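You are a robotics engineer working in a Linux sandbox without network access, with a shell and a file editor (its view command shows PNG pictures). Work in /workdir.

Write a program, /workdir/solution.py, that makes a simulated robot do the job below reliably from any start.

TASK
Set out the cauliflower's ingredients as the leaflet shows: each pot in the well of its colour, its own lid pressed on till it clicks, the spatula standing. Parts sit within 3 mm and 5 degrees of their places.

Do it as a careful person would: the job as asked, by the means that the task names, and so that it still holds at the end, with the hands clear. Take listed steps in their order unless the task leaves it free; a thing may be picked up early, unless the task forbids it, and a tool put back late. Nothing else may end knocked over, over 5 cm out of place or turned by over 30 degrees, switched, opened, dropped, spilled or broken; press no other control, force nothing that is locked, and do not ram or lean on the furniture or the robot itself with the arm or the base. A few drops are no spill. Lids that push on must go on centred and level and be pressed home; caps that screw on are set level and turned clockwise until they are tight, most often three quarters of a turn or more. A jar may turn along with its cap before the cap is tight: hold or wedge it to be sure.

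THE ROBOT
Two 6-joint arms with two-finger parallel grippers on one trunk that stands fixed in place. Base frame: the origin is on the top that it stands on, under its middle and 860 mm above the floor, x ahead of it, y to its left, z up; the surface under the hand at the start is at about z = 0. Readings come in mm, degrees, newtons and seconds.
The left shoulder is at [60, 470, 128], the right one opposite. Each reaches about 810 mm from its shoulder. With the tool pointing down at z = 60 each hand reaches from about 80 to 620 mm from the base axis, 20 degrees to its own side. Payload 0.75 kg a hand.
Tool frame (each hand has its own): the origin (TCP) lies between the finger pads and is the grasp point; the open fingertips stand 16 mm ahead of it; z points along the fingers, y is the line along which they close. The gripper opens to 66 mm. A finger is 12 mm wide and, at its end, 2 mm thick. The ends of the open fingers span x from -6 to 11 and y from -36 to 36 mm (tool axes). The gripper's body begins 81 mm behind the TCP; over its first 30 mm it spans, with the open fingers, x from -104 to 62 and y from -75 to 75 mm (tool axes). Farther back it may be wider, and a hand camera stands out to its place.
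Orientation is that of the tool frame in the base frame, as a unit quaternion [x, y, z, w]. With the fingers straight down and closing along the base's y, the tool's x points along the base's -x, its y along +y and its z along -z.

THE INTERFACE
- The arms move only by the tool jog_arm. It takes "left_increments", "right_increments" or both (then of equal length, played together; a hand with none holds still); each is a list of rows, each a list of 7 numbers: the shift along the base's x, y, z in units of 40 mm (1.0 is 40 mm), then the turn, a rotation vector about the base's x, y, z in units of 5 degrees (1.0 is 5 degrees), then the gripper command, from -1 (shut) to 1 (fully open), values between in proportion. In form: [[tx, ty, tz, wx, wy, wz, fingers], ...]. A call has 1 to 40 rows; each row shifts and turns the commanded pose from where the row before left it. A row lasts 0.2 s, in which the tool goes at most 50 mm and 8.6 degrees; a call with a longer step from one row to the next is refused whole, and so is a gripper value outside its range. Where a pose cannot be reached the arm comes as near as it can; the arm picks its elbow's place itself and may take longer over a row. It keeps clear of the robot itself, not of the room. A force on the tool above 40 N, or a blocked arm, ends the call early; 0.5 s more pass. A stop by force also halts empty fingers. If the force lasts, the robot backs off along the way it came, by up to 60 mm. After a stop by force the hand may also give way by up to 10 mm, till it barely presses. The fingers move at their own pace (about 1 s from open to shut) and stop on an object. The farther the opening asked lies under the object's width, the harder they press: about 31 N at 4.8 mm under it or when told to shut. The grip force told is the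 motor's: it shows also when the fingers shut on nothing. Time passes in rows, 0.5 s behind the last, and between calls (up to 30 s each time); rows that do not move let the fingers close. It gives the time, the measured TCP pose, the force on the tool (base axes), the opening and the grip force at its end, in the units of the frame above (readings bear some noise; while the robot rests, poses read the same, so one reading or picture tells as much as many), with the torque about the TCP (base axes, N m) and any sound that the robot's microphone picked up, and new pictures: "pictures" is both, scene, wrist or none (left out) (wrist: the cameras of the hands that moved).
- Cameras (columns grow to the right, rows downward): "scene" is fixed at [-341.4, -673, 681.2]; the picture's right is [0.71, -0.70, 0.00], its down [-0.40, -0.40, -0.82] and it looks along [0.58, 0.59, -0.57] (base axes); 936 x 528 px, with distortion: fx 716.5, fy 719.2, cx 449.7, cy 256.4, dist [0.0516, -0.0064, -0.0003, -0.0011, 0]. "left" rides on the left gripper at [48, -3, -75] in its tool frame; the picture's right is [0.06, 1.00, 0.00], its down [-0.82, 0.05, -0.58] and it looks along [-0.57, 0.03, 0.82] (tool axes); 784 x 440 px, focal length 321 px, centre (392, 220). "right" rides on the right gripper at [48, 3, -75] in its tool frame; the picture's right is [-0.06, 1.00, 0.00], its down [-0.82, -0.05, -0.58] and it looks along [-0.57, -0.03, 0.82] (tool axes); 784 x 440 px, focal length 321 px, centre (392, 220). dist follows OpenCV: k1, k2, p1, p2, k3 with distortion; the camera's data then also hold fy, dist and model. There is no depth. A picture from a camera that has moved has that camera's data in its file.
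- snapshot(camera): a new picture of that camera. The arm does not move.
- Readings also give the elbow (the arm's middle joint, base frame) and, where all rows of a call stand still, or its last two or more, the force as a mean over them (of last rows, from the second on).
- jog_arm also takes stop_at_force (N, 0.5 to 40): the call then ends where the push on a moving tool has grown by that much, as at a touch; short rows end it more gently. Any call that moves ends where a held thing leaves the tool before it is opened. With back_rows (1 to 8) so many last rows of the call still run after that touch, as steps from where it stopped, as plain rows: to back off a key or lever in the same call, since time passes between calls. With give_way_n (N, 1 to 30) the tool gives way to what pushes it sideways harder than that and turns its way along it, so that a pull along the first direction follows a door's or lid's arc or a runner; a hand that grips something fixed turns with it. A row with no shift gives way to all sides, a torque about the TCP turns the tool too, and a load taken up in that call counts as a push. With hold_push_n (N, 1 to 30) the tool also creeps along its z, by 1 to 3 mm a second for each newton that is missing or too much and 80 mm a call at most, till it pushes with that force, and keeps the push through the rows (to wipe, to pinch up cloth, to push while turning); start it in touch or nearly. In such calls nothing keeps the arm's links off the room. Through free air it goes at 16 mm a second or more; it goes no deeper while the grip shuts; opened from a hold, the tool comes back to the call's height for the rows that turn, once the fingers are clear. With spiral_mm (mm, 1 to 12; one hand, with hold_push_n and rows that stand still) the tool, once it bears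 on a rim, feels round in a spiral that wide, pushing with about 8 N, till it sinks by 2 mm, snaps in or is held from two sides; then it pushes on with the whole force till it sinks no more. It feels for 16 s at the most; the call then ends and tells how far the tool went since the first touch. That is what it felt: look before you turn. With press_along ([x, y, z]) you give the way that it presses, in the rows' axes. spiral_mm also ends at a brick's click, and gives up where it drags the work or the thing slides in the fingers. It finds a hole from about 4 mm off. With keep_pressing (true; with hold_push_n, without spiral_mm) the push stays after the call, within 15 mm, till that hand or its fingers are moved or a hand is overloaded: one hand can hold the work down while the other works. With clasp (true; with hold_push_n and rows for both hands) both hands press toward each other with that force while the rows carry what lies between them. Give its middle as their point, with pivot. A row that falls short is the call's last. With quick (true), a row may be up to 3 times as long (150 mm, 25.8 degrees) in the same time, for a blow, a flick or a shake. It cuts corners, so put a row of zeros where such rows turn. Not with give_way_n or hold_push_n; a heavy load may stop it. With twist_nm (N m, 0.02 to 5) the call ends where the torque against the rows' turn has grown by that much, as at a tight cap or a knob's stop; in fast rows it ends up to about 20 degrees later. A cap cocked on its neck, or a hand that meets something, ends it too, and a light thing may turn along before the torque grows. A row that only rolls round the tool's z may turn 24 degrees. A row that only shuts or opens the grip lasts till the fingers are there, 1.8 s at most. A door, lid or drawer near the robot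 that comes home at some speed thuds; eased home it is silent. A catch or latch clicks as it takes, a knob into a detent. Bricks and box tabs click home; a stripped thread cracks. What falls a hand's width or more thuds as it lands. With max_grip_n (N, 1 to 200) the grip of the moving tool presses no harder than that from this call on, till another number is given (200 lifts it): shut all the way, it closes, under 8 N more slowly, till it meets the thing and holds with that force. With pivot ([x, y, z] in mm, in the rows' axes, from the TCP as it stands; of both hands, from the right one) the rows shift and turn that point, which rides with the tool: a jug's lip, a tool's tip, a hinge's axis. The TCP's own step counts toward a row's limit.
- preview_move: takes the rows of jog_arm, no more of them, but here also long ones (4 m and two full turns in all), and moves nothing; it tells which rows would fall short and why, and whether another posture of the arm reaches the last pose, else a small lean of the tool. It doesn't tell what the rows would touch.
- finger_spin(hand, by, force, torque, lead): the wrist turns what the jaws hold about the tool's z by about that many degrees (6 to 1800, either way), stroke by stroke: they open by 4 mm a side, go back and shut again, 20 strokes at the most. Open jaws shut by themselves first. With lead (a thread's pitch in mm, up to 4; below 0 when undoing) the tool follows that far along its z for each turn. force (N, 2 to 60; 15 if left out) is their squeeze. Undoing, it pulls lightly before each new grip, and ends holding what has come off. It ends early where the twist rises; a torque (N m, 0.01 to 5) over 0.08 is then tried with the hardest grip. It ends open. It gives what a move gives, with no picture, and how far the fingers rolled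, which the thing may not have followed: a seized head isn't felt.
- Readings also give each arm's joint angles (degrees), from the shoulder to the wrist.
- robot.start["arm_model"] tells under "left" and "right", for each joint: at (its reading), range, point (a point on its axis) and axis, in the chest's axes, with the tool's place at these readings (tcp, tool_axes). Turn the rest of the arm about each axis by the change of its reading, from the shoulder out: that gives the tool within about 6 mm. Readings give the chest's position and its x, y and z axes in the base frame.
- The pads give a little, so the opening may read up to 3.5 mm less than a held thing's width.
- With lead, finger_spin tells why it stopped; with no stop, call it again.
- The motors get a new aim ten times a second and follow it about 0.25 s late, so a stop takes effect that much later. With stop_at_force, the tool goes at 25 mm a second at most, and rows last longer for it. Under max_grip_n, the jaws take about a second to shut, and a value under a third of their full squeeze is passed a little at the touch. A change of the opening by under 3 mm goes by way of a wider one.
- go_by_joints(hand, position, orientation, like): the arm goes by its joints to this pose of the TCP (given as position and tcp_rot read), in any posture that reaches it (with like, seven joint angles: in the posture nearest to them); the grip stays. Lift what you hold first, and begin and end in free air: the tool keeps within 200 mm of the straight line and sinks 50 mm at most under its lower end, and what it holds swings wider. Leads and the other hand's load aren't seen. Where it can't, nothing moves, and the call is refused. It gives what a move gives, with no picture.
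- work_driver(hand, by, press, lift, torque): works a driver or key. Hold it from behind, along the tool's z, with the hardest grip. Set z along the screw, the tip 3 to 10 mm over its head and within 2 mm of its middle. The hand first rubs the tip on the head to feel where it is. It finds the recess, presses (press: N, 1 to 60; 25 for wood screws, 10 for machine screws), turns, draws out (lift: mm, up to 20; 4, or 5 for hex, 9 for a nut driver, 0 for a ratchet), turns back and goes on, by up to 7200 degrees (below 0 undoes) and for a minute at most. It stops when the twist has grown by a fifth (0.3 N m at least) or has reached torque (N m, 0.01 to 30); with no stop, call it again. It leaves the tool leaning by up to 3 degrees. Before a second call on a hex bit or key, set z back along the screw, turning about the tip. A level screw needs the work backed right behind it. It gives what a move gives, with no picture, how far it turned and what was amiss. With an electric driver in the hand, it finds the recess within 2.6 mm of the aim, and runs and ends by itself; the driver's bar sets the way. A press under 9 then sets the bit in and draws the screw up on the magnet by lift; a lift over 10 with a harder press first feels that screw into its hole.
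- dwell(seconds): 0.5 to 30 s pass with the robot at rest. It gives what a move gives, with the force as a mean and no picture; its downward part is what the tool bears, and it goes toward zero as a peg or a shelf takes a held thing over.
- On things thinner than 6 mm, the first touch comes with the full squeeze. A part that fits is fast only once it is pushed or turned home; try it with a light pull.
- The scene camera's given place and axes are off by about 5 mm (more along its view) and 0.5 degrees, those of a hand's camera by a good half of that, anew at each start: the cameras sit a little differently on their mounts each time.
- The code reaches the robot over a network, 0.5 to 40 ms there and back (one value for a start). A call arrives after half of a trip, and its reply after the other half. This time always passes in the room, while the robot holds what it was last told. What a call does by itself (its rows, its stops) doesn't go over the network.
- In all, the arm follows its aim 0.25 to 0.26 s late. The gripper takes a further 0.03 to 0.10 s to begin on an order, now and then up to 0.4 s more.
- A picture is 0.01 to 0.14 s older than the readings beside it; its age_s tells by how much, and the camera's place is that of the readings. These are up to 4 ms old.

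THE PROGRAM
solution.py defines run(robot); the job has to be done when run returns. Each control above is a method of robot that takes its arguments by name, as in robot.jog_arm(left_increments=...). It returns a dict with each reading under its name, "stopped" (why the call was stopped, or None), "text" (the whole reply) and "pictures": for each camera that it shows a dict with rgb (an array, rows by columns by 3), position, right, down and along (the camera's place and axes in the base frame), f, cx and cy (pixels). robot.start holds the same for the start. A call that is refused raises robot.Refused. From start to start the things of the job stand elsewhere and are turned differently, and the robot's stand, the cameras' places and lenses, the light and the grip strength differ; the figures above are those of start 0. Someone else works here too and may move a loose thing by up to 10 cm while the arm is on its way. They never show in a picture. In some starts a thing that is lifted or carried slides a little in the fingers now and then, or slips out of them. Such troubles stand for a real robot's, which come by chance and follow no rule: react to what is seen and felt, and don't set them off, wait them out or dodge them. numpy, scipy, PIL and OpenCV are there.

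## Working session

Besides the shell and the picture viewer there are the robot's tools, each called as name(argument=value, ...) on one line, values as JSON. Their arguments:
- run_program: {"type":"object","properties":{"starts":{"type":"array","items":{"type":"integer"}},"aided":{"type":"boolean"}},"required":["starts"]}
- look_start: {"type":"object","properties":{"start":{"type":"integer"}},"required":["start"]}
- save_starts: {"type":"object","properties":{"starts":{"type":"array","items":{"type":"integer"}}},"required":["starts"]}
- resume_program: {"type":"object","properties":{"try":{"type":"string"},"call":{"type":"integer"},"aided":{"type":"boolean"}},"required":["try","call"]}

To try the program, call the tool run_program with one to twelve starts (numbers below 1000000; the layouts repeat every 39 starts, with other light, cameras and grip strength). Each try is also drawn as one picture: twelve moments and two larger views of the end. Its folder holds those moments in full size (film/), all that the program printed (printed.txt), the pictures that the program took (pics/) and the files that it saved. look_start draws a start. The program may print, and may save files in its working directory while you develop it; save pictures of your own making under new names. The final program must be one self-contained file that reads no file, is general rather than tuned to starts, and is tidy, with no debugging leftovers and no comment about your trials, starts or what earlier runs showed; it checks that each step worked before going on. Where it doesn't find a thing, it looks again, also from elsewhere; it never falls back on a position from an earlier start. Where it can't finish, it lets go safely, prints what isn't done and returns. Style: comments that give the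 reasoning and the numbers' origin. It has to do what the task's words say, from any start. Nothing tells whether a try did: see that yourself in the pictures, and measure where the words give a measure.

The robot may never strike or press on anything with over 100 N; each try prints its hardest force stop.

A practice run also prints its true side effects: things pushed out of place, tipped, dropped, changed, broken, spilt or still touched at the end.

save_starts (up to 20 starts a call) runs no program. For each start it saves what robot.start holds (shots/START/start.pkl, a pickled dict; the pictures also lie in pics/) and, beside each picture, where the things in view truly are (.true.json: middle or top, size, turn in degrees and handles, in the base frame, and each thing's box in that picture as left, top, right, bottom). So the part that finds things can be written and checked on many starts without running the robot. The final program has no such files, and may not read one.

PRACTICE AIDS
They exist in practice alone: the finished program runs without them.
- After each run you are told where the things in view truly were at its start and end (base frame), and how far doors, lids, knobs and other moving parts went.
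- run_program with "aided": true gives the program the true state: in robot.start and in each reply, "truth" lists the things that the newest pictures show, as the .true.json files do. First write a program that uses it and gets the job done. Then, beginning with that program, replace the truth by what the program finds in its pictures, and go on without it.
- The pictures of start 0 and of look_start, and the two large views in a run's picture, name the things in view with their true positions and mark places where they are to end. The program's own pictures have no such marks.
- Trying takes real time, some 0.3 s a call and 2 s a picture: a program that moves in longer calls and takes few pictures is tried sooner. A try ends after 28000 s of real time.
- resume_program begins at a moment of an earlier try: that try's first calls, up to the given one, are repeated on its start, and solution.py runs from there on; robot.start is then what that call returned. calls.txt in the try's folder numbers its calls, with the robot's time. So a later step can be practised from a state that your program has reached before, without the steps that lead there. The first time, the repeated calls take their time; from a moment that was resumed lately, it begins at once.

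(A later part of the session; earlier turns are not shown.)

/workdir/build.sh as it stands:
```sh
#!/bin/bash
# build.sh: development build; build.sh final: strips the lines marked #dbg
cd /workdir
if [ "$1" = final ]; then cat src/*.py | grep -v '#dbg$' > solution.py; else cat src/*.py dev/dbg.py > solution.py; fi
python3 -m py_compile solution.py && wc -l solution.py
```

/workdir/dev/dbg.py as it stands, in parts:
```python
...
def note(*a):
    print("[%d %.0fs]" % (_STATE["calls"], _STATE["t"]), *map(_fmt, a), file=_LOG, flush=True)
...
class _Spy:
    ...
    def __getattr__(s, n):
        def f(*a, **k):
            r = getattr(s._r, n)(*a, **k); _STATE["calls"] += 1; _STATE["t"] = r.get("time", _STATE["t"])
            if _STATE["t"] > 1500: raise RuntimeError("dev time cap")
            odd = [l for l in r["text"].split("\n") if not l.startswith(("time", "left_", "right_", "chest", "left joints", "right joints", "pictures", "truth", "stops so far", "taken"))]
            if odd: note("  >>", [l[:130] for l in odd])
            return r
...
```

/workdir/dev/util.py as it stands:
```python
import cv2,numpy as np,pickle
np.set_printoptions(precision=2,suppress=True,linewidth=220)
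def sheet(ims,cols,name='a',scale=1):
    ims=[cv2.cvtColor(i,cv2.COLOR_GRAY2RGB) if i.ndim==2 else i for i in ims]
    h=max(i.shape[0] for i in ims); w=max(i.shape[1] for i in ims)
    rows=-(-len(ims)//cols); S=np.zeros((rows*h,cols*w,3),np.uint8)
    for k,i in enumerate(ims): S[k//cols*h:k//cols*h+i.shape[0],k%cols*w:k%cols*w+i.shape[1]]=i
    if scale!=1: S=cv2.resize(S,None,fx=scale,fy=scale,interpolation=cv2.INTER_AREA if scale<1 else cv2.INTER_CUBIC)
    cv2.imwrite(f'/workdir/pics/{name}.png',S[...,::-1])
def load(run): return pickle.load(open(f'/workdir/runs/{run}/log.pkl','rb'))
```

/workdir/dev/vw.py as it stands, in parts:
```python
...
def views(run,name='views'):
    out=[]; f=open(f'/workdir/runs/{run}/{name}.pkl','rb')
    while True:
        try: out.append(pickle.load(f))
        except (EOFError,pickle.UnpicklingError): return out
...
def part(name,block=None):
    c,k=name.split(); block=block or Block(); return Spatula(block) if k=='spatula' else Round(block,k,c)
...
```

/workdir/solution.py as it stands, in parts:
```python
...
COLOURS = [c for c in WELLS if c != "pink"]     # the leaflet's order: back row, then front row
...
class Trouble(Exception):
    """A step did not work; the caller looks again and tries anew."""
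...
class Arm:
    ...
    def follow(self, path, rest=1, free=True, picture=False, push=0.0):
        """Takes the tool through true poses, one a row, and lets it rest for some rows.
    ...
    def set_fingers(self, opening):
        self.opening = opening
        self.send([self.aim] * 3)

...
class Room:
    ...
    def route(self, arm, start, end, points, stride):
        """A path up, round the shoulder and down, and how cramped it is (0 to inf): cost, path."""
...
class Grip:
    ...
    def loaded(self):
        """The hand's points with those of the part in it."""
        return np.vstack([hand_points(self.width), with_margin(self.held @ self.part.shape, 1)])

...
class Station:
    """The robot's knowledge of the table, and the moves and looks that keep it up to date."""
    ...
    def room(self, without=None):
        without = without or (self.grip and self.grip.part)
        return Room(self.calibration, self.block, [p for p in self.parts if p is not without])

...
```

```bash
cd /workdir && for d in runs/021_*; do echo "== $d"; grep "TROUBLE\|BLOCK\|^\[.*end " $d/notes.txt | cut -c1-150; echo "lower: $(grep -c 'lower' $d/notes.txt) plans: $(grep -c ' plan ' $d/notes.txt) checks: $(grep -c ' check ' $d/notes.txt)"; done
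```

```text
== runs/021_start20
[289 695s] TROUBLE the right arm fell short: stopped in row 17 (right hand): the held thing left the tool; the commanded pose is now the measured one
[364 893s] end real 1921 cpu 61
lower: 31 plans: 19 checks: 26
== runs/021_start34
[332 737s] end real 1730 cpu 54
lower: 30 plans: 19 checks: 23
== runs/021_start36
[300 690s] end real 1660 cpu 44
lower: 30 plans: 16 checks: 26
== runs/021_start38
[302 682s] end real 1620 cpu 50
lower: 28 plans: 17 checks: 23
== runs/021_start40
[329 770s] end real 1714 cpu 52
lower: 29 plans: 19 checks: 23
== runs/021_start45
[181 456s] TROUBLE the right arm fell short: stopped in row 13 (right hand): the held thing left the tool; the commanded pose is now the measured one
[312 748s] end real 1743 cpu 53
lower: 27 plans: 17 checks: 24
== runs/021_start51
[322 699s] end real 1628 cpu 50
lower: 33 plans: 17 checks: 24
== runs/021_start58
[70 203s] TROUBLE the yellow pot is no longer where it was
[311 732s] end real 1746 cpu 52
lower: 28 plans: 19 checks: 23
```

```bash
cd /workdir && cat > dev/drop.py <<'E'

# development only: lets some parts fall in mid-carry, to exercise the recovery
_travel = Station.travel
def _dropping(self, arm, end, picture=True):
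    if "drops" not in _STATE:
        rng = np.random.default_rng(int(abs(sum(arm.robot.start["left_position"]) * 1000 + arm.robot.start["right_force"][0] * 77777)))
        _STATE["rng"] = rng
        _STATE["drops"] = {"pink spatula"} | {c + " lid" for c in rng.choice(COLOURS, 3, replace=False)} | {rng.choice(COLOURS) + " pot"}
    if self.grip and self.grip.part.name in _STATE["drops"]:
        _STATE["drops"].discard(self.grip.part.name)
        arm.local = np.zeros(6)
        cost, path = self.room().route(arm, arm.pose, end, self.grip.loaded(), 22)
        if path:
            k = min(int(_STATE["rng"].integers(4, 16)), len(path) - 5)
            arm.follow(path[:k], rest=0)
            arm.opening = self.grip.opening
            try: arm.follow(path[k:k + 3], rest=0)
            finally: arm.set_fingers(0.0); arm.set_fingers(0.0)
            note("DROPPED", self.grip.part.name, k, (arm.pose @ self.grip.held).p)
            raise Trouble("test drop of " + self.grip.part.name)
    return _travel(self, arm, end, picture)
Station.travel = _dropping
E
sed -i 's/_STATE\["t"\] > 1500/_STATE["t"] > 1900/' dev/dbg.py
./build.sh && cat dev/drop.py >> solution.py && python3 -m py_compile solution.py
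```

```text
2168 solution.py
```

run_program(starts=[0,3,5,9,12,14], aided=true)

```text
start 0: the program ran to its end; ended at 1290 s after 526 calls; force stops 0; side effects: none; picture: runs/022_start0/film.png
truly, at the start (base frame, mm): orange parmesan pot middle [326.0, 204.0, 32.0], turned 95.0 degrees; yellow butter pot middle [419.0, 200.0, 26.0], turned 125.0 degrees; teal oil pot middle [117.0, 351.0, 20.0], turned 101.0 degrees; purple garlic pot middle [378.0, 352.0, 32.0], turned 17.0 degrees; blue salt pot middle [248.0, 223.0, 32.0], turned 101.0 degrees; red pepper pot middle [189.0, 326.0, 32.0], turned -166.0 degrees; green herbs pot middle [105.0, 207.0, 17.0], turned 87.0 degrees; pink mini spatula middle [355.0, -370.0, 75.0], turned -90.0 degrees; orange parmesan lid middle [256.0, -210.0, 20.0], turned 162.0 degrees; yellow butter lid middle [114.0, -197.0, 8.0], turned -152.0 degrees; teal oil lid middle [206.0, -285.0, 20.0], turned 178.0 degrees; purple garlic lid middle [423.0, -147.0, 8.0], turned 124.0 degrees; blue salt lid middle [353.0, -297.0, 20.0], turned 73.0 degrees; red pepper lid middle [101.0, -311.0, 8.0], turned -86.0 degrees; green herbs lid middle [148.0, -88.0, 20.0], turned -177.0 degrees; small mixing bowl middle [375.0, -535.0, 39.0], turned -90.0 degrees
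truly, at the end (base frame, mm): orange parmesan pot middle [318.0, 113.0, 52.0], turned 74.0 degrees; yellow butter pot middle [318.0, 33.0, 52.0], turned 66.0 degrees; teal oil pot middle [318.0, -43.0, 52.0], turned 116.0 degrees; purple garlic pot middle [318.0, -115.0, 52.0], turned -43.0 degrees; blue salt pot middle [230.0, 76.0, 52.0], turned 91.0 degrees; red pepper pot middle [230.0, -4.0, 52.0], turned 169.0 degrees; green herbs pot middle [231.0, -75.0, 52.0], turned -114.0 degrees; pink mini spatula middle [225.0, -132.0, 95.0], turned -89.0 degrees; orange parmesan lid middle [318.0, 113.0, 74.0], turned 142.0 degrees; yellow butter lid middle [318.0, 33.0, 74.0], turned -48.0 degrees; teal oil lid middle [318.0, -43.0, 74.0], turned -172.0 degrees; purple garlic lid middle [413.0, -138.0, 14.0], turned -22.0 degrees; blue salt lid middle [230.0, 76.0, 74.0], turned -162.0 degrees; red pepper lid middle [230.0, -4.0, 74.0], turned -82.0 degrees; green herbs lid middle [231.0, -75.0, 74.0], turned -91.0 degrees; steel pot middle [385.0, 635.0, 139.0], turned -90.0 degrees
truly, parts that move: hot plate dial turns from 0 (shut) to -240 (open) degrees: -0 at the start, -0 to -0 on the way, -0 at the end
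Trouble: test drop of teal pot
Trouble: test drop of purple lid
Trouble: no way to take the purple lid from where it is
Trouble: no way to take the purple lid from where it is
Trouble: no way to take the purple lid from where it is
Trouble: no way to take the purple lid from where it is
Trouble: no way to take the purple lid from where it is
Trouble: no way to take the purple lid from where it is
Trouble: no way to take the purple lid from where it is
Trouble: no way to take the purple lid from where it is
Trouble: no way to take the purple lid from where it is
Trouble: no way to take the purple lid from where it is
Trouble: no way to take the purple lid from where it is
Trouble: test drop of yellow lid
Trouble: test drop of green lid
Trouble: test drop of pink spatula
Not done: purple lid

start 3: the program ran to its end; ended at 1065 s after 470 calls; force stops 0; side effects: none; picture: runs/022_start3/film.png
truly, at the start (base frame, mm): orange parmesan pot middle [138.0, 247.0, 20.0], turned 125.0 degrees; yellow butter pot middle [313.0, 420.0, 32.0], turned -47.0 degrees; purple garlic pot middle [406.0, 406.0, 32.0], turned -108.0 degrees; blue salt pot middle [199.0, 394.0, 32.0], turned 79.0 degrees; red pepper pot middle [498.0, 194.0, 17.0], turned 91.0 degrees; green herbs pot middle [370.0, 272.0, 32.0], turned -18.0 degrees; pink mini spatula middle [405.0, -320.0, 75.0], turned -90.0 degrees; orange parmesan lid middle [164.0, -192.0, 11.0], turned 166.0 degrees; yellow butter lid middle [462.0, -312.0, 15.0], turned 118.0 degrees; teal oil lid middle [151.0, -293.0, 8.0], turned -8.0 degrees; purple garlic lid middle [289.0, -213.0, 20.0], turned -155.0 degrees; blue salt lid middle [433.0, -214.0, 20.0], turned 61.0 degrees; red pepper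 lid middle [448.0, -60.0, 20.0], turned -147.0 degrees; green herbs lid middle [258.0, -316.0, 20.0], turned 119.0 degrees; walnut prep block middle [320.0, 50.0, 30.0], turned -90.0 degrees; ingredient board middle [320.0, 50.0, 17.0], turned -90.0 degrees
truly, at the end (base frame, mm): orange parmesan pot middle [369.0, 162.0, 52.0], turned 150.0 degrees; yellow butter pot middle [368.0, 83.0, 52.0], turned -79.0 degrees; teal oil pot middle [368.0, 7.0, 52.0], turned -94.0 degrees; purple garlic pot middle [368.0, -66.0, 52.0], turned -170.0 degrees; blue salt pot middle [281.0, 126.0, 52.0], turned 50.0 degrees; red pepper pot middle [280.0, 47.0, 52.0], turned 129.0 degrees; green herbs pot middle [281.0, -25.0, 52.0], turned -49.0 degrees; pink mini spatula middle [358.0, -357.0, 18.0], turned -8.0 degrees; orange parmesan lid middle [369.0, 162.0, 74.0], turned -75.0 degrees; yellow butter lid middle [368.0, 83.0, 74.0], turned -158.0 degrees; teal oil lid middle [368.0, 7.0, 74.0], turned 6.0 degrees; purple garlic lid middle [368.0, -66.0, 74.0], turned -149.0 degrees; blue salt lid middle [281.0, 126.0, 74.0], turned 89.0 degrees; red pepper lid middle [280.0, 47.0, 74.0], turned -161.0 degrees; green herbs lid middle [281.0, -25.0, 74.0], turned 139.0 degrees; small mixing bowl middle [425.0, -485.0, 39.0], turned -90.0 degrees
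Trouble: the teal pot is no longer where it was
Trouble: the left arm fell short: stopped in row 11 (left hand): the held thing left the tool; the commanded pose is now the measured one
Trouble: the fingers did not get down round the red pot
Trouble: test drop of red pot
Trouble: test drop of teal lid
Trouble: test drop of red lid
Trouble: test drop of blue lid
Trouble: test drop of pink spatula
Trouble: no way to take the pink spatula from where it is
Trouble: no way to take the pink spatula from where it is
Trouble: no way to take the pink spatula from where it is
Trouble: no way to take the pink spatula from where it is
Trouble: no way to take the pink spatula from where it is
Trouble: no way to take the pink spatula from where it is
Trouble: no way to take the pink spatula from where it is
Trouble: no way to take the pink spatula from where it is
Trouble: no way to take the pink spatula from where it is
Trouble: no way to take the pink spatula from where it is
Trouble: no way to take the pink spatula from where it is
Not done: pink spatula

start 5: the program ran to its end; ended at 817 s after 367 calls; force stops 0; side effects: none; picture: runs/022_start5/film.png
truly, at the start (base frame, mm): orange parmesan pot middle [211.0, 333.0, 32.0], turned -165.0 degrees; yellow butter pot middle [426.0, 235.0, 32.0], turned 103.0 degrees; teal oil pot middle [469.0, 320.0, 26.0], turned 142.0 degrees; purple garlic pot middle [280.0, 290.0, 32.0], turned 115.0 degrees; blue salt pot middle [139.0, 147.0, 20.0], turned -80.0 degrees; red pepper pot middle [332.0, 220.0, 32.0], turned 161.0 degrees; green herbs pot middle [156.0, 247.0, 20.0], turned -112.0 degrees; pink mini spatula middle [405.0, -420.0, 75.0], turned -90.0 degrees; orange parmesan lid middle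 [145.0, -314.0, 8.0], turned -78.0 degrees; yellow butter lid middle [365.0, -288.0, 20.0], turned 171.0 degrees; teal oil lid middle [345.0, -396.0, 20.0], turned -56.0 degrees; purple garlic lid middle [493.0, -427.0, 8.0], turned -27.0 degrees; blue salt lid middle [149.0, -197.0, 8.0], turned 2.0 degrees; red pepper lid middle [298.0, -315.0, 20.0], turned 69.0 degrees; green herbs lid middle [257.0, -416.0, 20.0], turned -26.0 degrees; walnut prep block middle [320.0, -50.0, 30.0], turned -90.0 degrees
truly, at the end (base frame, mm): orange parmesan pot middle [369.0, 62.0, 52.0], turned 175.0 degrees; yellow butter pot middle [368.0, -18.0, 52.0], turned 73.0 degrees; teal oil pot middle [368.0, -94.0, 52.0], turned 64.0 degrees; purple garlic pot middle [369.0, -166.0, 52.0], turned 70.0 degrees; blue salt pot middle [280.0, 24.0, 52.0], turned -60.0 degrees; red pepper pot middle [280.0, -54.0, 52.0], turned 141.0 degrees; green herbs pot middle [280.0, -124.0, 52.0], turned -60.0 degrees; pink mini spatula middle [275.0, -182.0, 95.0], turned 91.0 degrees; orange parmesan lid middle [369.0, 62.0, 74.0], turned -68.0 degrees; yellow butter lid middle [368.0, -18.0, 74.0], turned -159.0 degrees; teal oil lid middle [368.0, -94.0, 74.0], turned 41.0 degrees; purple garlic lid middle [369.0, -166.0, 74.0], turned -7.0 degrees; blue salt lid middle [280.0, 24.0, 74.0], turned -8.0 degrees; red pepper lid middle [280.0, -54.0, 74.0], turned 103.0 degrees; green herbs lid middle [280.0, -124.0, 74.0], turned 15.0 degrees; steel pot middle [435.0, 585.0, 139.0], turned -90.0 degrees
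truly, parts that move: hot plate dial turns from 0 (shut) to -240 (open) degrees: -0 at the start, -0 to -0 on the way, -0 at the end
Trouble: the purple pot is no longer where it was
Trouble: test drop of green pot
Trouble: test drop of purple lid
Trouble: test drop of teal lid
Trouble: test drop of red lid
Trouble: test drop of pink spatula
All parts are in their places.

start 9: the program ran to its end; ended at 939 s after 403 calls; force stops 0; side effects: none; picture: runs/022_start9/film.png
truly, at the start (base frame, mm): orange parmesan pot middle [466.0, 282.0, 27.0], turned 104.0 degrees; yellow butter pot middle [292.0, 268.0, 32.0], turned -139.0 degrees; teal oil pot middle [221.0, 200.0, 32.0], turned 106.0 degrees; purple garlic pot middle [419.0, 348.0, 32.0], turned -4.0 degrees; blue salt pot middle [465.0, 70.0, 27.0], turned 78.0 degrees; red pepper pot middle [471.0, 192.0, 24.0], turned -87.0 degrees; green herbs pot middle [143.0, 214.0, 20.0], turned 51.0 degrees; pink mini spatula middle [405.0, -370.0, 75.0], turned -90.0 degrees; orange parmesan lid middle [458.0, -93.0, 17.0], turned -1.0 degrees; yellow butter lid middle [488.0, -336.0, 8.0], turned 57.0 degrees; teal oil lid middle [196.0, -391.0, 20.0], turned -115.0 degrees; purple garlic lid middle [155.0, -198.0, 8.0], turned 170.0 degrees; blue salt lid middle [461.0, -228.0, 15.0], turned 19.0 degrees; red pepper lid middle [315.0, -329.0, 20.0], turned -109.0 degrees; green herbs lid middle [464.0, -409.0, 11.0], turned 32.0 degrees; walnut prep block middle [320.0, 0.0, 30.0], turned -90.0 degrees
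truly, at the end (base frame, mm): orange parmesan pot middle [368.0, 113.0, 52.0], turned 59.0 degrees; yellow butter pot middle [369.0, 32.0, 52.0], turned -159.0 degrees; teal oil pot middle [368.0, -45.0, 52.0], turned 107.0 degrees; purple garlic pot middle [368.0, -117.0, 52.0], turned -53.0 degrees; blue salt pot middle [281.0, 76.0, 52.0], turned 56.0 degrees; red pepper pot middle [281.0, -3.0, 52.0], turned -171.0 degrees; green herbs pot middle [280.0, -75.0, 52.0], turned 47.0 degrees; pink mini spatula middle [275.0, -132.0, 95.0], turned -91.0 degrees; orange parmesan lid middle [368.0, 113.0, 74.0], turned 156.0 degrees; yellow butter lid middle [369.0, 32.0, 74.0], turned 60.0 degrees; teal oil lid middle [368.0, -45.0, 74.0], turned -85.0 degrees; purple garlic lid middle [368.0, -117.0, 74.0], turned 146.0 degrees; blue salt lid middle [281.0, 76.0, 74.0], turned 121.0 degrees; red pepper lid middle [280.0, -3.0, 74.0], turned -68.0 degrees; green herbs lid middle [280.0, -75.0, 74.0], turned 96.0 degrees; steel pot middle [435.0, 635.0, 139.0], turned -90.0 degrees
truly, parts that move: hot plate dial turns from 0 (shut) to -240 (open) degrees: -0 at the start, -0 to -0 on the way, -0 at the end; dial turns from 0 (shut) to 355 (open) degrees: 0 at the start, 0 to 0 on the way, 0 at the end
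Trouble: test drop of purple pot
Trouble: test drop of yellow lid
Trouble: test drop of orange lid
Trouble: test drop of green lid
Trouble: test drop of pink spatula
All parts are in their places.

start 12: the program ran to its end; ended at 1307 s after 546 calls; force stops 0; side effects: none; picture: runs/022_start12/film.png
truly, at the start (base frame, mm): orange parmesan pot middle [383.0, 230.0, 32.0], turned -23.0 degrees; yellow butter pot middle [472.0, 282.0, 25.0], turned 76.0 degrees; teal oil pot middle [347.0, 305.0, 32.0], turned 2.0 degrees; purple garlic pot middle [418.0, 354.0, 32.0], turned -175.0 degrees; blue salt pot middle [413.0, 152.0, 32.0], turned -23.0 degrees; red pepper pot middle [204.0, 174.0, 32.0], turned 13.0 degrees; green herbs pot middle [473.0, -4.0, 20.0], turned 70.0 degrees; pink mini spatula middle [405.0, -420.0, 75.0], turned -90.0 degrees; orange parmesan lid middle [232.0, -422.0, 20.0], turned -41.0 degrees; yellow butter lid middle [370.0, -262.0, 20.0], turned -132.0 degrees; teal oil lid middle [461.0, -428.0, 15.0], turned 86.0 degrees; purple garlic lid middle [446.0, -328.0, 20.0], turned -135.0 degrees; blue salt lid middle [140.0, -345.0, 8.0], turned 130.0 degrees; red pepper lid middle [152.0, -215.0, 8.0], turned -106.0 degrees; green herbs lid middle [462.0, -234.0, 13.0], turned -34.0 degrees; walnut prep block middle [320.0, -50.0, 30.0], turned -90.0 degrees
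truly, at the end (base frame, mm): orange parmesan pot middle [368.0, 63.0, 52.0], turned -28.0 degrees; yellow butter pot middle [368.0, -19.0, 52.0], turned 24.0 degrees; teal oil pot middle [368.0, -94.0, 52.0], turned -48.0 degrees; purple garlic pot middle [368.0, -166.0, 52.0], turned -163.0 degrees; blue salt pot middle [280.0, 24.0, 52.0], turned -43.0 degrees; red pepper pot middle [281.0, -54.0, 52.0], turned 13.0 degrees; green herbs pot middle [279.0, -125.0, 52.0], turned 101.0 degrees; pink mini spatula middle [338.0, -416.0, 18.0], turned 52.0 degrees; orange parmesan lid middle [368.0, 63.0, 74.0], turned -1.0 degrees; yellow butter lid middle [368.0, -19.0, 74.0], turned 14.0 degrees; teal oil lid middle [368.0, -94.0, 74.0], turned 129.0 degrees; purple garlic lid middle [427.0, -219.0, 20.0], turned 45.0 degrees; blue salt lid middle [280.0, 24.0, 74.0], turned 130.0 degrees; red pepper lid middle [281.0, -54.0, 74.0], turned -116.0 degrees; green herbs lid middle [279.0, -125.0, 74.0], turned 67.0 degrees; steel pot middle [435.0, 585.0, 139.0], turned -90.0 degrees
truly, parts that move: hot plate dial turns from 0 (shut) to -240 (open) degrees: -0 at the start, -0 to -0 on the way, -0 at the end; dial turns from 0 (shut) to 355 (open) degrees: 0 at the start, 0 to 0 on the way, 0 at the end
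Trouble: test drop of green pot
Trouble: test drop of purple lid
Trouble: no way to take the purple lid from where it is
Trouble: no way to take the purple lid from where it is
Trouble: no way to take the purple lid from where it is
Trouble: no way to take the purple lid from where it is
Trouble: no way to take the purple lid from where it is
Trouble: no way to take the purple lid from where it is
Trouble: no way to take the purple lid from where it is
Trouble: no way to take the purple lid from where it is
Trouble: no way to take the purple lid from where it is
Trouble: no way to take the purple lid from where it is
Trouble: no way to take the purple lid from where it is
Trouble: test drop of yellow lid
Trouble: test drop of orange lid
Trouble: test drop of pink spatula
Trouble: no way to take the pink spatula from where it is
Trouble: no way to take the pink spatula from where it is
Trouble: the pink spatula is no longer where it was
Trouble: the pink spatula is no longer where it was
Trouble: the pink spatula is no longer where it was
Trouble: the pink spatula is no longer where it was
Trouble: the pink spatula is no longer where it was
Trouble: the fingers did not close on the pink spatula
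Trouble: the pink spatula is no longer where it was
Trouble: no way to take the pink spatula from where it is
Trouble: the fingers did not close on the pink spatula
Not done: purple lid, pink spatula

start 14: the program ran to its end; ended at 1034 s after 499 calls; force stops 0; side effects: none; picture: runs/022_start14/film.png
truly, at the start (base frame, mm): orange parmesan pot middle [233.0, 358.0, 32.0], turned -72.0 degrees; yellow butter pot middle [495.0, 256.0, 20.0], turned 110.0 degrees; teal oil pot middle [292.0, 239.0, 32.0], turned -150.0 degrees; purple garlic pot middle [421.0, 228.0, 32.0], turned 36.0 degrees; blue salt pot middle [426.0, 316.0, 32.0], turned -101.0 degrees; red pepper pot middle [144.0, 132.0, 17.0], turned 98.0 degrees; green herbs pot middle [151.0, 199.0, 20.0], turned -91.0 degrees; pink mini spatula middle [405.0, -420.0, 75.0], turned -90.0 degrees; orange parmesan lid middle [152.0, -338.0, 8.0], turned -141.0 degrees; yellow butter lid middle [238.0, -261.0, 20.0], turned 131.0 degrees; teal oil lid middle [239.0, -445.0, 20.0], turned -21.0 degrees; purple garlic lid middle [460.0, -374.0, 14.0], turned 62.0 degrees; blue salt lid middle [480.0, -300.0, 8.0], turned 169.0 degrees; red pepper lid middle [321.0, -332.0, 20.0], turned -172.0 degrees; green herbs lid middle [479.0, -445.0, 8.0], turned 136.0 degrees; walnut prep block middle [320.0, -50.0, 30.0], turned -90.0 degrees
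truly, at the end (base frame, mm): orange parmesan pot middle [369.0, 62.0, 52.0], turned -102.0 degrees; yellow butter pot middle [367.0, -19.0, 52.0], turned 80.0 degrees; teal oil pot middle [369.0, -94.0, 52.0], turned -139.0 degrees; purple garlic pot middle [369.0, -166.0, 52.0], turned -33.0 degrees; blue salt pot middle [280.0, 24.0, 52.0], turned -102.0 degrees; red pepper pot middle [281.0, -54.0, 52.0], turned 149.0 degrees; green herbs pot middle [280.0, -126.0, 52.0], turned -31.0 degrees; pink mini spatula middle [276.0, -183.0, 95.0], turned -90.0 degrees; orange parmesan lid middle [369.0, 62.0, 74.0], turned 6.0 degrees; yellow butter lid middle [367.0, -19.0, 74.0], turned 122.0 degrees; teal oil lid middle [369.0, -94.0, 74.0], turned 13.0 degrees; purple garlic lid middle [369.0, -166.0, 74.0], turned 102.0 degrees; blue salt lid middle [280.0, 24.0, 74.0], turned -122.0 degrees; red pepper lid middle [281.0, -54.0, 74.0], turned -142.0 degrees; green herbs lid middle [280.0, -126.0, 74.0], turned -132.0 degrees; steel pot middle [435.0, 585.0, 139.0], turned -90.0 degrees
truly, parts that move: hot plate dial turns from 0 (shut) to -240 (open) degrees: -0 at the start, -0 to -0 on the way, -0 at the end; dial turns from 0 (shut) to 355 (open) degrees: 0 at the start, 0 to 0 on the way, 0 at the end
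Trouble: test drop of green pot
Trouble: test drop of yellow lid
Trouble: test drop of orange lid
Trouble: test drop of green lid
Trouble: test drop of pink spatula
All parts are in their places.
```

```bash
cd /workdir; for s in 0 3 5 9 12 14; do echo "== $s"; grep -v route runs/022_start$s/notes.txt | awk '/DROPPED/{print; c=5; next} c>0 && /search|locate|plan/{print; c--}' | cut -c1-170 | awk '/DROPPED/{p=($0 ~ /spatula/ || $0 ~ /purple lid/)} p'; done
```

```text
== 0
[189 399s] DROPPED purple lid 9 [ 115.21 -133.32 116.16]
[194 406s] search purple lid 0.52 [ 140.02 -139.5 14.32] [-0.11 0.17 -0.98]
[195 410s] search purple lid 0.57 [ 140.06 -138.73 14.35] [-0.11 0.02 -0.99]
[196 414s] locate purple lid 0.50 3 [ 140.7 -139.06 13.54] [-0.12 0.14 -0.98] 0.87
[197 420s] locate purple lid 0.40 4 [ 141.52 -138.51 11.12] [-0.08 0.17 -0.98] 0.93
[198 424s] search purple lid 0.58 [ 139.87 -139.73 15.45] [-0.14 0.16 -0.98]
[487 1188s] DROPPED pink spatula 4 [ 85.78 -371.53 226.74]
[491 1195s] search pink spatula 0.74 [ 85.98 -369.45 70.67] [0.02 0. 1. ]
[492 1197s] locate pink spatula 0.71 2 [ 85.18 -369.84 72.43] [0.01 0. 1. ] 0.57
[492 1197s] plan pink spatula right 24.00 [ 85.88 -369.36 129.63] [ 0.01 0.4 -0.91] [ -45. -131.7 151.7] [ 0. 0.41 -0.91] True
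== 3
[383 825s] DROPPED pink spatula 9 [ 58.11 -286.46 225.41]
[387 832s] search pink spatula 0 None
[388 835s] search pink spatula 0 None
[389 839s] search pink spatula 0 None
[390 845s] search pink spatula 0 None
[391 852s] search pink spatula 0.71 [ 36.55 -465.21 -51.53] [-0.2 0.33 0.92]
== 5
[179 425s] DROPPED purple lid 6 [ 171.27 -356.63 116.6 ]
[184 432s] search purple lid 0.89 [ 173.61 -377.64 7.87] [ 0. -0. 1.]
[185 435s] locate purple lid 0.86 2 [ 173.59 -377.23 7.83] [0. 0. 1.] 0.52
[186 440s] plan purple lid right 0.00 [ 177.09 -377.23 22.33] [-0. -0. -1.] [ 51.38 -115.09 88.5 ] [-0. -0. -1.] True
[199 469s] locate teal lid 0.87 4 [ 24.7 -345.92 19.49] [-0. -0. 1.] 0.48
[199 469s] plan teal lid right 8.00 [ 26.61 -345.59 34.37] [ 0.14 0.02 -0.99] [ 49.37 -42.63 88.88] [ 0.1 0.1 -0.99] True
[332 716s] DROPPED pink spatula 4 [ 83.22 -368.98 228.2 ]
[336 724s] search pink spatula 0.75 [ 87.1 -369.41 70.61] [ 0.01 -0.01 1. ]
[337 727s] locate pink spatula 0.74 2 [ 85.65 -369.69 73.2 ] [-0. -0. 1.] 0.59
[337 727s] plan pink spatula right 0.00 [ 85.6 -372.77 129.7 ] [ 0. 0. -1.] [ -45. -129. 151.] [-0. -0. -1.] True
== 9
[372 852s] DROPPED pink spatula 11 [ 45.44 -241.46 225.68]
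[376 859s] search pink spatula 0.71 [ 66.7 -297.02 78.61] [-0.03 -0.02 1. ]
[377 863s] locate pink spatula 0.69 2 [ 68.49 -296.6 74.88] [-0. -0. 1.] 0.54
[377 863s] plan pink spatula right 0.00 [ 68.36 -293.65 131.38] [ 0. 0. -1.] [ -45. -129. 151.] [-0. -0. -1.] True
== 12
[174 429s] DROPPED purple lid 13 [ 48.33 -113.1 116.99]
[179 436s] search purple lid 0.61 [ 106.13 -169.16 20.51] [ 0.37 0.09 -0.93]
[180 439s] locate purple lid 0.65 2 [ 106.33 -170.3 21.45] [ 0.26 0.17 -0.95] 0.93
[181 444s] locate purple lid 0.58 3 [ 106.95 -169.9 20.18] [ 0.27 0.3 -0.91] 0.91
[186 454s] locate purple lid 0.63 4 [ 106.5 -170.22 20.96] [ 0.22 0.22 -0.95] 0.96
[187 458s] locate purple lid 0.64 4 [ 107.63 -170.47 21.07] [-0.06 0.29 -0.96] 0.91
[443 981s] DROPPED pink spatula 5 [ 81.99 -350.99 227.78]
[447 989s] search pink spatula 0.68 [ -47.43 -313.69 11.97] [ 0.79 -0.61 0. ]
[448 993s] locate pink spatula 0.72 1 [ 20.66 -365.66 16.6 ] [-0.79 0.61 0.01] 0.28
[449 998s] locate pink spatula 0.61 1 [ -47.71 -313.03 16.94] [ 0.8 -0.59 -0.06] 0.32
[450 1005s] locate pink spatula 0.53 2 [ 18.93 -366.66 19.71] [-0.79 0.61 -0.01] 0.32
[455 1014s] locate pink spatula 0.70 1 [ 20.52 -365.62 16.68] [-0.79 0.62 -0.01] 0.46
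== 14
[467 943s] DROPPED pink spatula 5 [ 82.92 -348.92 223.45]
[471 950s] search pink spatula 0.73 [ 91.74 -370.93 69.95] [ 0.1 -0.02 0.99]
[472 953s] locate pink spatula 0.68 2 [ 89.62 -370.82 73.33] [ 0.08 -0.02 1. ] 0.57
[473 958s] locate pink spatula 0.70 3 [ 89.56 -370.84 73.66] [ 0.08 -0.02 1. ] 0.54
[473 958s] plan pink spatula right 0.00 [ 94.47 -368.79 129.99] [-0.08 0.02 -1. ] [ -45. -129. 151.] [-0. -0. -1.] True
```

```bash
cd /workdir && cat dev/pl.py; cat dev/vw.py; cat dev/ed.py
```

```text
"""offline planning harness"""
import sys; sys.path.insert(0,'/workdir/dev'); sys.path.insert(0,'/workdir')
from vw import *
import json
def things(s):
    T={}
    for c in ('scene','left','right'):
        for t in json.load(open(f'/workdir/shots/{s}/pics/000_{c}.true.json'))['things']: T.setdefault(t['name'],t)
    return T
class Fake:
    class Refused(Exception): pass
    def __init__(s,n): s.start=pickle.load(open(f'/workdir/shots/{n}/start.pkl','rb'))
def _allows(arm,pose):
    pose=pose+4*unit((arm.shoulder-pose.p)*[1,1,0]); P=pose@hand_points(66)[:,:3]; r=np.linalg.norm((P-arm.shoulder)[:,:2],axis=1)
    return min(outside(r-106,P[:,2]-80).min(),outside(r-52,P[:,2]-135).min())>0
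Arm.allows=_allows
def setup(s,flip=1):
    T=things(s); job=Job(Fake(s))
    sp=[t for n,t in T.items() if 'spatula' in n][0]; o=np.r_[np.array(sp['centre'][:2])-HOLDER[:2],0]
    job.calibration.base=Pose(-o); job.origin=o
    for arm in job.arms: arm.mount(job.arms[0].robot.start['pictures'][arm.side])
    for n,t in T.items():
        w=n.split()
        for p in job.parts:
            if p.name==w[0]+' '+w[-1]:
                c=np.array(t['centre'])-o; a=t['tilt']*DEG
                ax=np.array([np.sin(a)*np.sign(c[0])*(flip if a>1.3 else 1),0,np.cos(a)])
                p.pose=upright(c+ax*p.height/2,ax) if p.kind!='spatula' else Pose(c+62.5*EZ,about_z(np.pi/2))
    return job
def chain(job,p,limit=4):
    out=[]; keep=p.pose
    try:
        for _ in range(limit):
            grip,a,b,done=Planner(job.arms,job.room(p),p).plan(); out.append((grip,a,b)); p.pose=b
            if done and length(b.p-p.home.p)<1 and p.miss(b)[1]<.05: return out
    except Trouble: return None
    finally: p.pose=keep
if __name__=='__main__':
    from multiprocessing import Pool
    def one(s):
        res=[]
        for flip in (1,-1):
            job=setup(s,flip)
            if flip<0 and not any(p.pose and abs(p.pose.axis[2])<.3 for p in job.parts): continue
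            for p in job.parts:
                if p.pose is not None:
                    ch=chain(job,p)
                    if not ch: res.append('FAIL %s %s flip %d'%(p.name,(p.middle()+job.origin).round().tolist(),flip))
                    elif len(ch)>1 and abs(p.pose.axis[2])>.3: res.append('%s x%d'%(p.name,len(ch)))
                p.pose=p.home
        return s,res
    with Pool(2) as pool:
        for s,r in pool.imap(one,[int(a) for a in sys.argv[1:]] or range(39)):
            if r: print(s,'; '.join(sorted(set(r))))
import sys,pickle,glob,cv2,numpy as np
sys.path.insert(0,'/workdir/dev')
from util import *
exec(''.join(open(f).read() for f in sorted(glob.glob('/workdir/src/*.py'))).replace('#dbg',''))
def note(*a): pass
def keep_view(*a): pass
def keep_move(*a): pass
def views(run,name='views'):
    out=[]; f=open(f'/workdir/runs/{run}/{name}.pkl','rb')
    while True:
        try: out.append(pickle.load(f))
        except (EOFError,pickle.UnpicklingError): return out
def mk(d):
    rgb=cv2.imdecode(d['png'],1); f=d.get('f',(321.1,392,220))
    v=View(dict(rgb=rgb,f=f[0],cx=f[1],cy=f[2]),Pose(*d['pose']),d['balance']); v.mount=Pose(*d['mount']); v.raw=rgb
    v.hand=v.pose@v.mount.inverse(); v.block=Block(Pose(*d['block'])) if 'block' in d else Block(); v.call=d['call']
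    for side in (-1,1):
        for hull in FINGER_HULLS: v.cover(v.clear,v.hand@((hull+[0,d['width']/2,0])*[1,side,1]),4)
    return v
def part(name,block=None):
    c,k=name.split(); block=block or Block(); return Spatula(block) if k=='spatula' else Round(block,k,c)
def dots(v,pts,im,col,s=1):
    for q in v.project(pts):
        if abs(q).max()<5000: cv2.circle(im,tuple(np.round((q+.5)*s-.5).astype(int).tolist()),1,col,-1)
def draw(v,p,pose,im,col=(255,255,255),s=1):
    if p.kind=='spatula': return dots(v,pose@p.shape,im,col,s)
    for r,z in ((p.radius,0),(p.radius,-p.side)): dots(v,pose@(spokes(EZ,40)*r+z*EZ),im,col,s)
def rings(v,im,s=1):
    for c in WELLS: dots(v,v.block.ring(c,count=32),im,(0,0,0),s)
def show(run,calls,cols=2,scale=1,crop=None,overlay=True):
    ims=[]
    for d in views(run):
        if d['call'] in calls:
            v=mk(d); im=v.raw.copy()
            if overlay:
                rings(v,im)
                for n,(p,R,pl) in d['parts'].items():
                    if not(d['held'] and d['held'][0]==n): draw(v,part(n),Pose(p,R),im,(255,0,255))
                if d['held']: draw(v,part(d['held'][0]),v.hand@Pose(*d['held'][1:]),im)
            if crop: im=im[crop[1]:crop[3],crop[0]:crop[2]].copy()
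            cv2.putText(im,str(d['call']),(4,16),0,.55,(255,255,0),2); ims.append(im)
    sheet(ims,cols,'a',scale)
if __name__=='__main__':
    a=sys.argv; show(a[1],[int(x) for x in a[2].split(',')],int(a[3]) if len(a)>3 else 2,float(a[4]) if len(a)>4 else 1,overlay='raw' not in a)
def sub(f,a,b):
    f='/workdir/src/'+f; s=open(f).read(); assert a in s,(f,a); open(f,'w').write(s.replace(a,b))
def between(f,a,b,new):
    f='/workdir/src/'+f; s=open(f).read(); i=s.index(a); j=s.index(b,i) if b else len(s); open(f,'w').write(s[:i]+new+s[j:])
```

```bash
cd /workdir && cat > /tmp/t.py <<'E'
import sys; sys.path.insert(0,'/workdir/dev')
from vw import *
for run,calls,name in (('022_start0',(196,),'purple garlic lid'),('022_start12',(180,),'purple garlic lid'),('022_start3',(387,388,389,390,391,392,393),'pink mini spatula'),('022_start12',(448,),'pink mini spatula')):
    for d in views(run):
        if d['call'] in calls:
            for t in d['truth'] or []:
                if t['name']==name: print(run,d['call'],{k:v for k,v in t.items() if k!='name'})
E
python3 /tmp/t.py | cut -c1-330; python3 dev/vw.py 022_start3 387,388,389,390,391,392 2 1 raw; cp pics/a.png pics/b.png; python3 dev/vw.py 022_start12 180,181,448,449 2 1 raw
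```

```text
022_start0 196 {'centre': [413.0, -138.0, 15.0], 'size': [35.0, 35.0, 16.0], 'yaw': -22.0, 'tilt': 154, 'foot_top_z': [-3.0, 32.0]}
022_start12 180 {'centre': [427.0, -219.0, 20.0], 'size': [35.0, 35.0, 16.0], 'yaw': 45.0, 'tilt': 180, 'foot_top_z': [12.0, 28.0]}
022_start3 387 {'centre': [358.0, -357.0, 18.0], 'size': [26.0, 12.0, 125.0], 'yaw': -8.0, 'tilt': 94, 'foot_top_z': [0.0, 37.0]}
022_start3 388 {'centre': [358.0, -357.0, 18.0], 'size': [26.0, 12.0, 125.0], 'yaw': -8.0, 'tilt': 94, 'foot_top_z': [0.0, 37.0]}
022_start3 389 {'centre': [358.0, -357.0, 18.0], 'size': [26.0, 12.0, 125.0], 'yaw': -8.0, 'tilt': 94, 'foot_top_z': [0.0, 37.0]}
022_start3 390 {'centre': [358.0, -357.0, 18.0], 'size': [26.0, 12.0, 125.0], 'yaw': -8.0, 'tilt': 94, 'foot_top_z': [0.0, 37.0]}
022_start3 391 {'centre': [358.0, -357.0, 18.0], 'size': [26.0, 12.0, 125.0], 'yaw': -8.0, 'tilt': 94, 'foot_top_z': [0.0, 37.0]}
022_start3 392 {'centre': [358.0, -357.0, 18.0], 'size': [26.0, 12.0, 125.0], 'yaw': -8.0, 'tilt': 94, 'foot_top_z': [0.0, 37.0]}
022_start3 393 {'centre': [358.0, -357.0, 18.0], 'size': [26.0, 12.0, 125.0], 'yaw': -8.0, 'tilt': 94, 'foot_top_z': [0.0, 37.0]}
022_start12 448 {'centre': [338.0, -416.0, 18.0], 'size': [26.0, 12.0, 125.0], 'yaw': 52.0, 'tilt': 90, 'foot_top_z': [10.0, 27.0]}
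```

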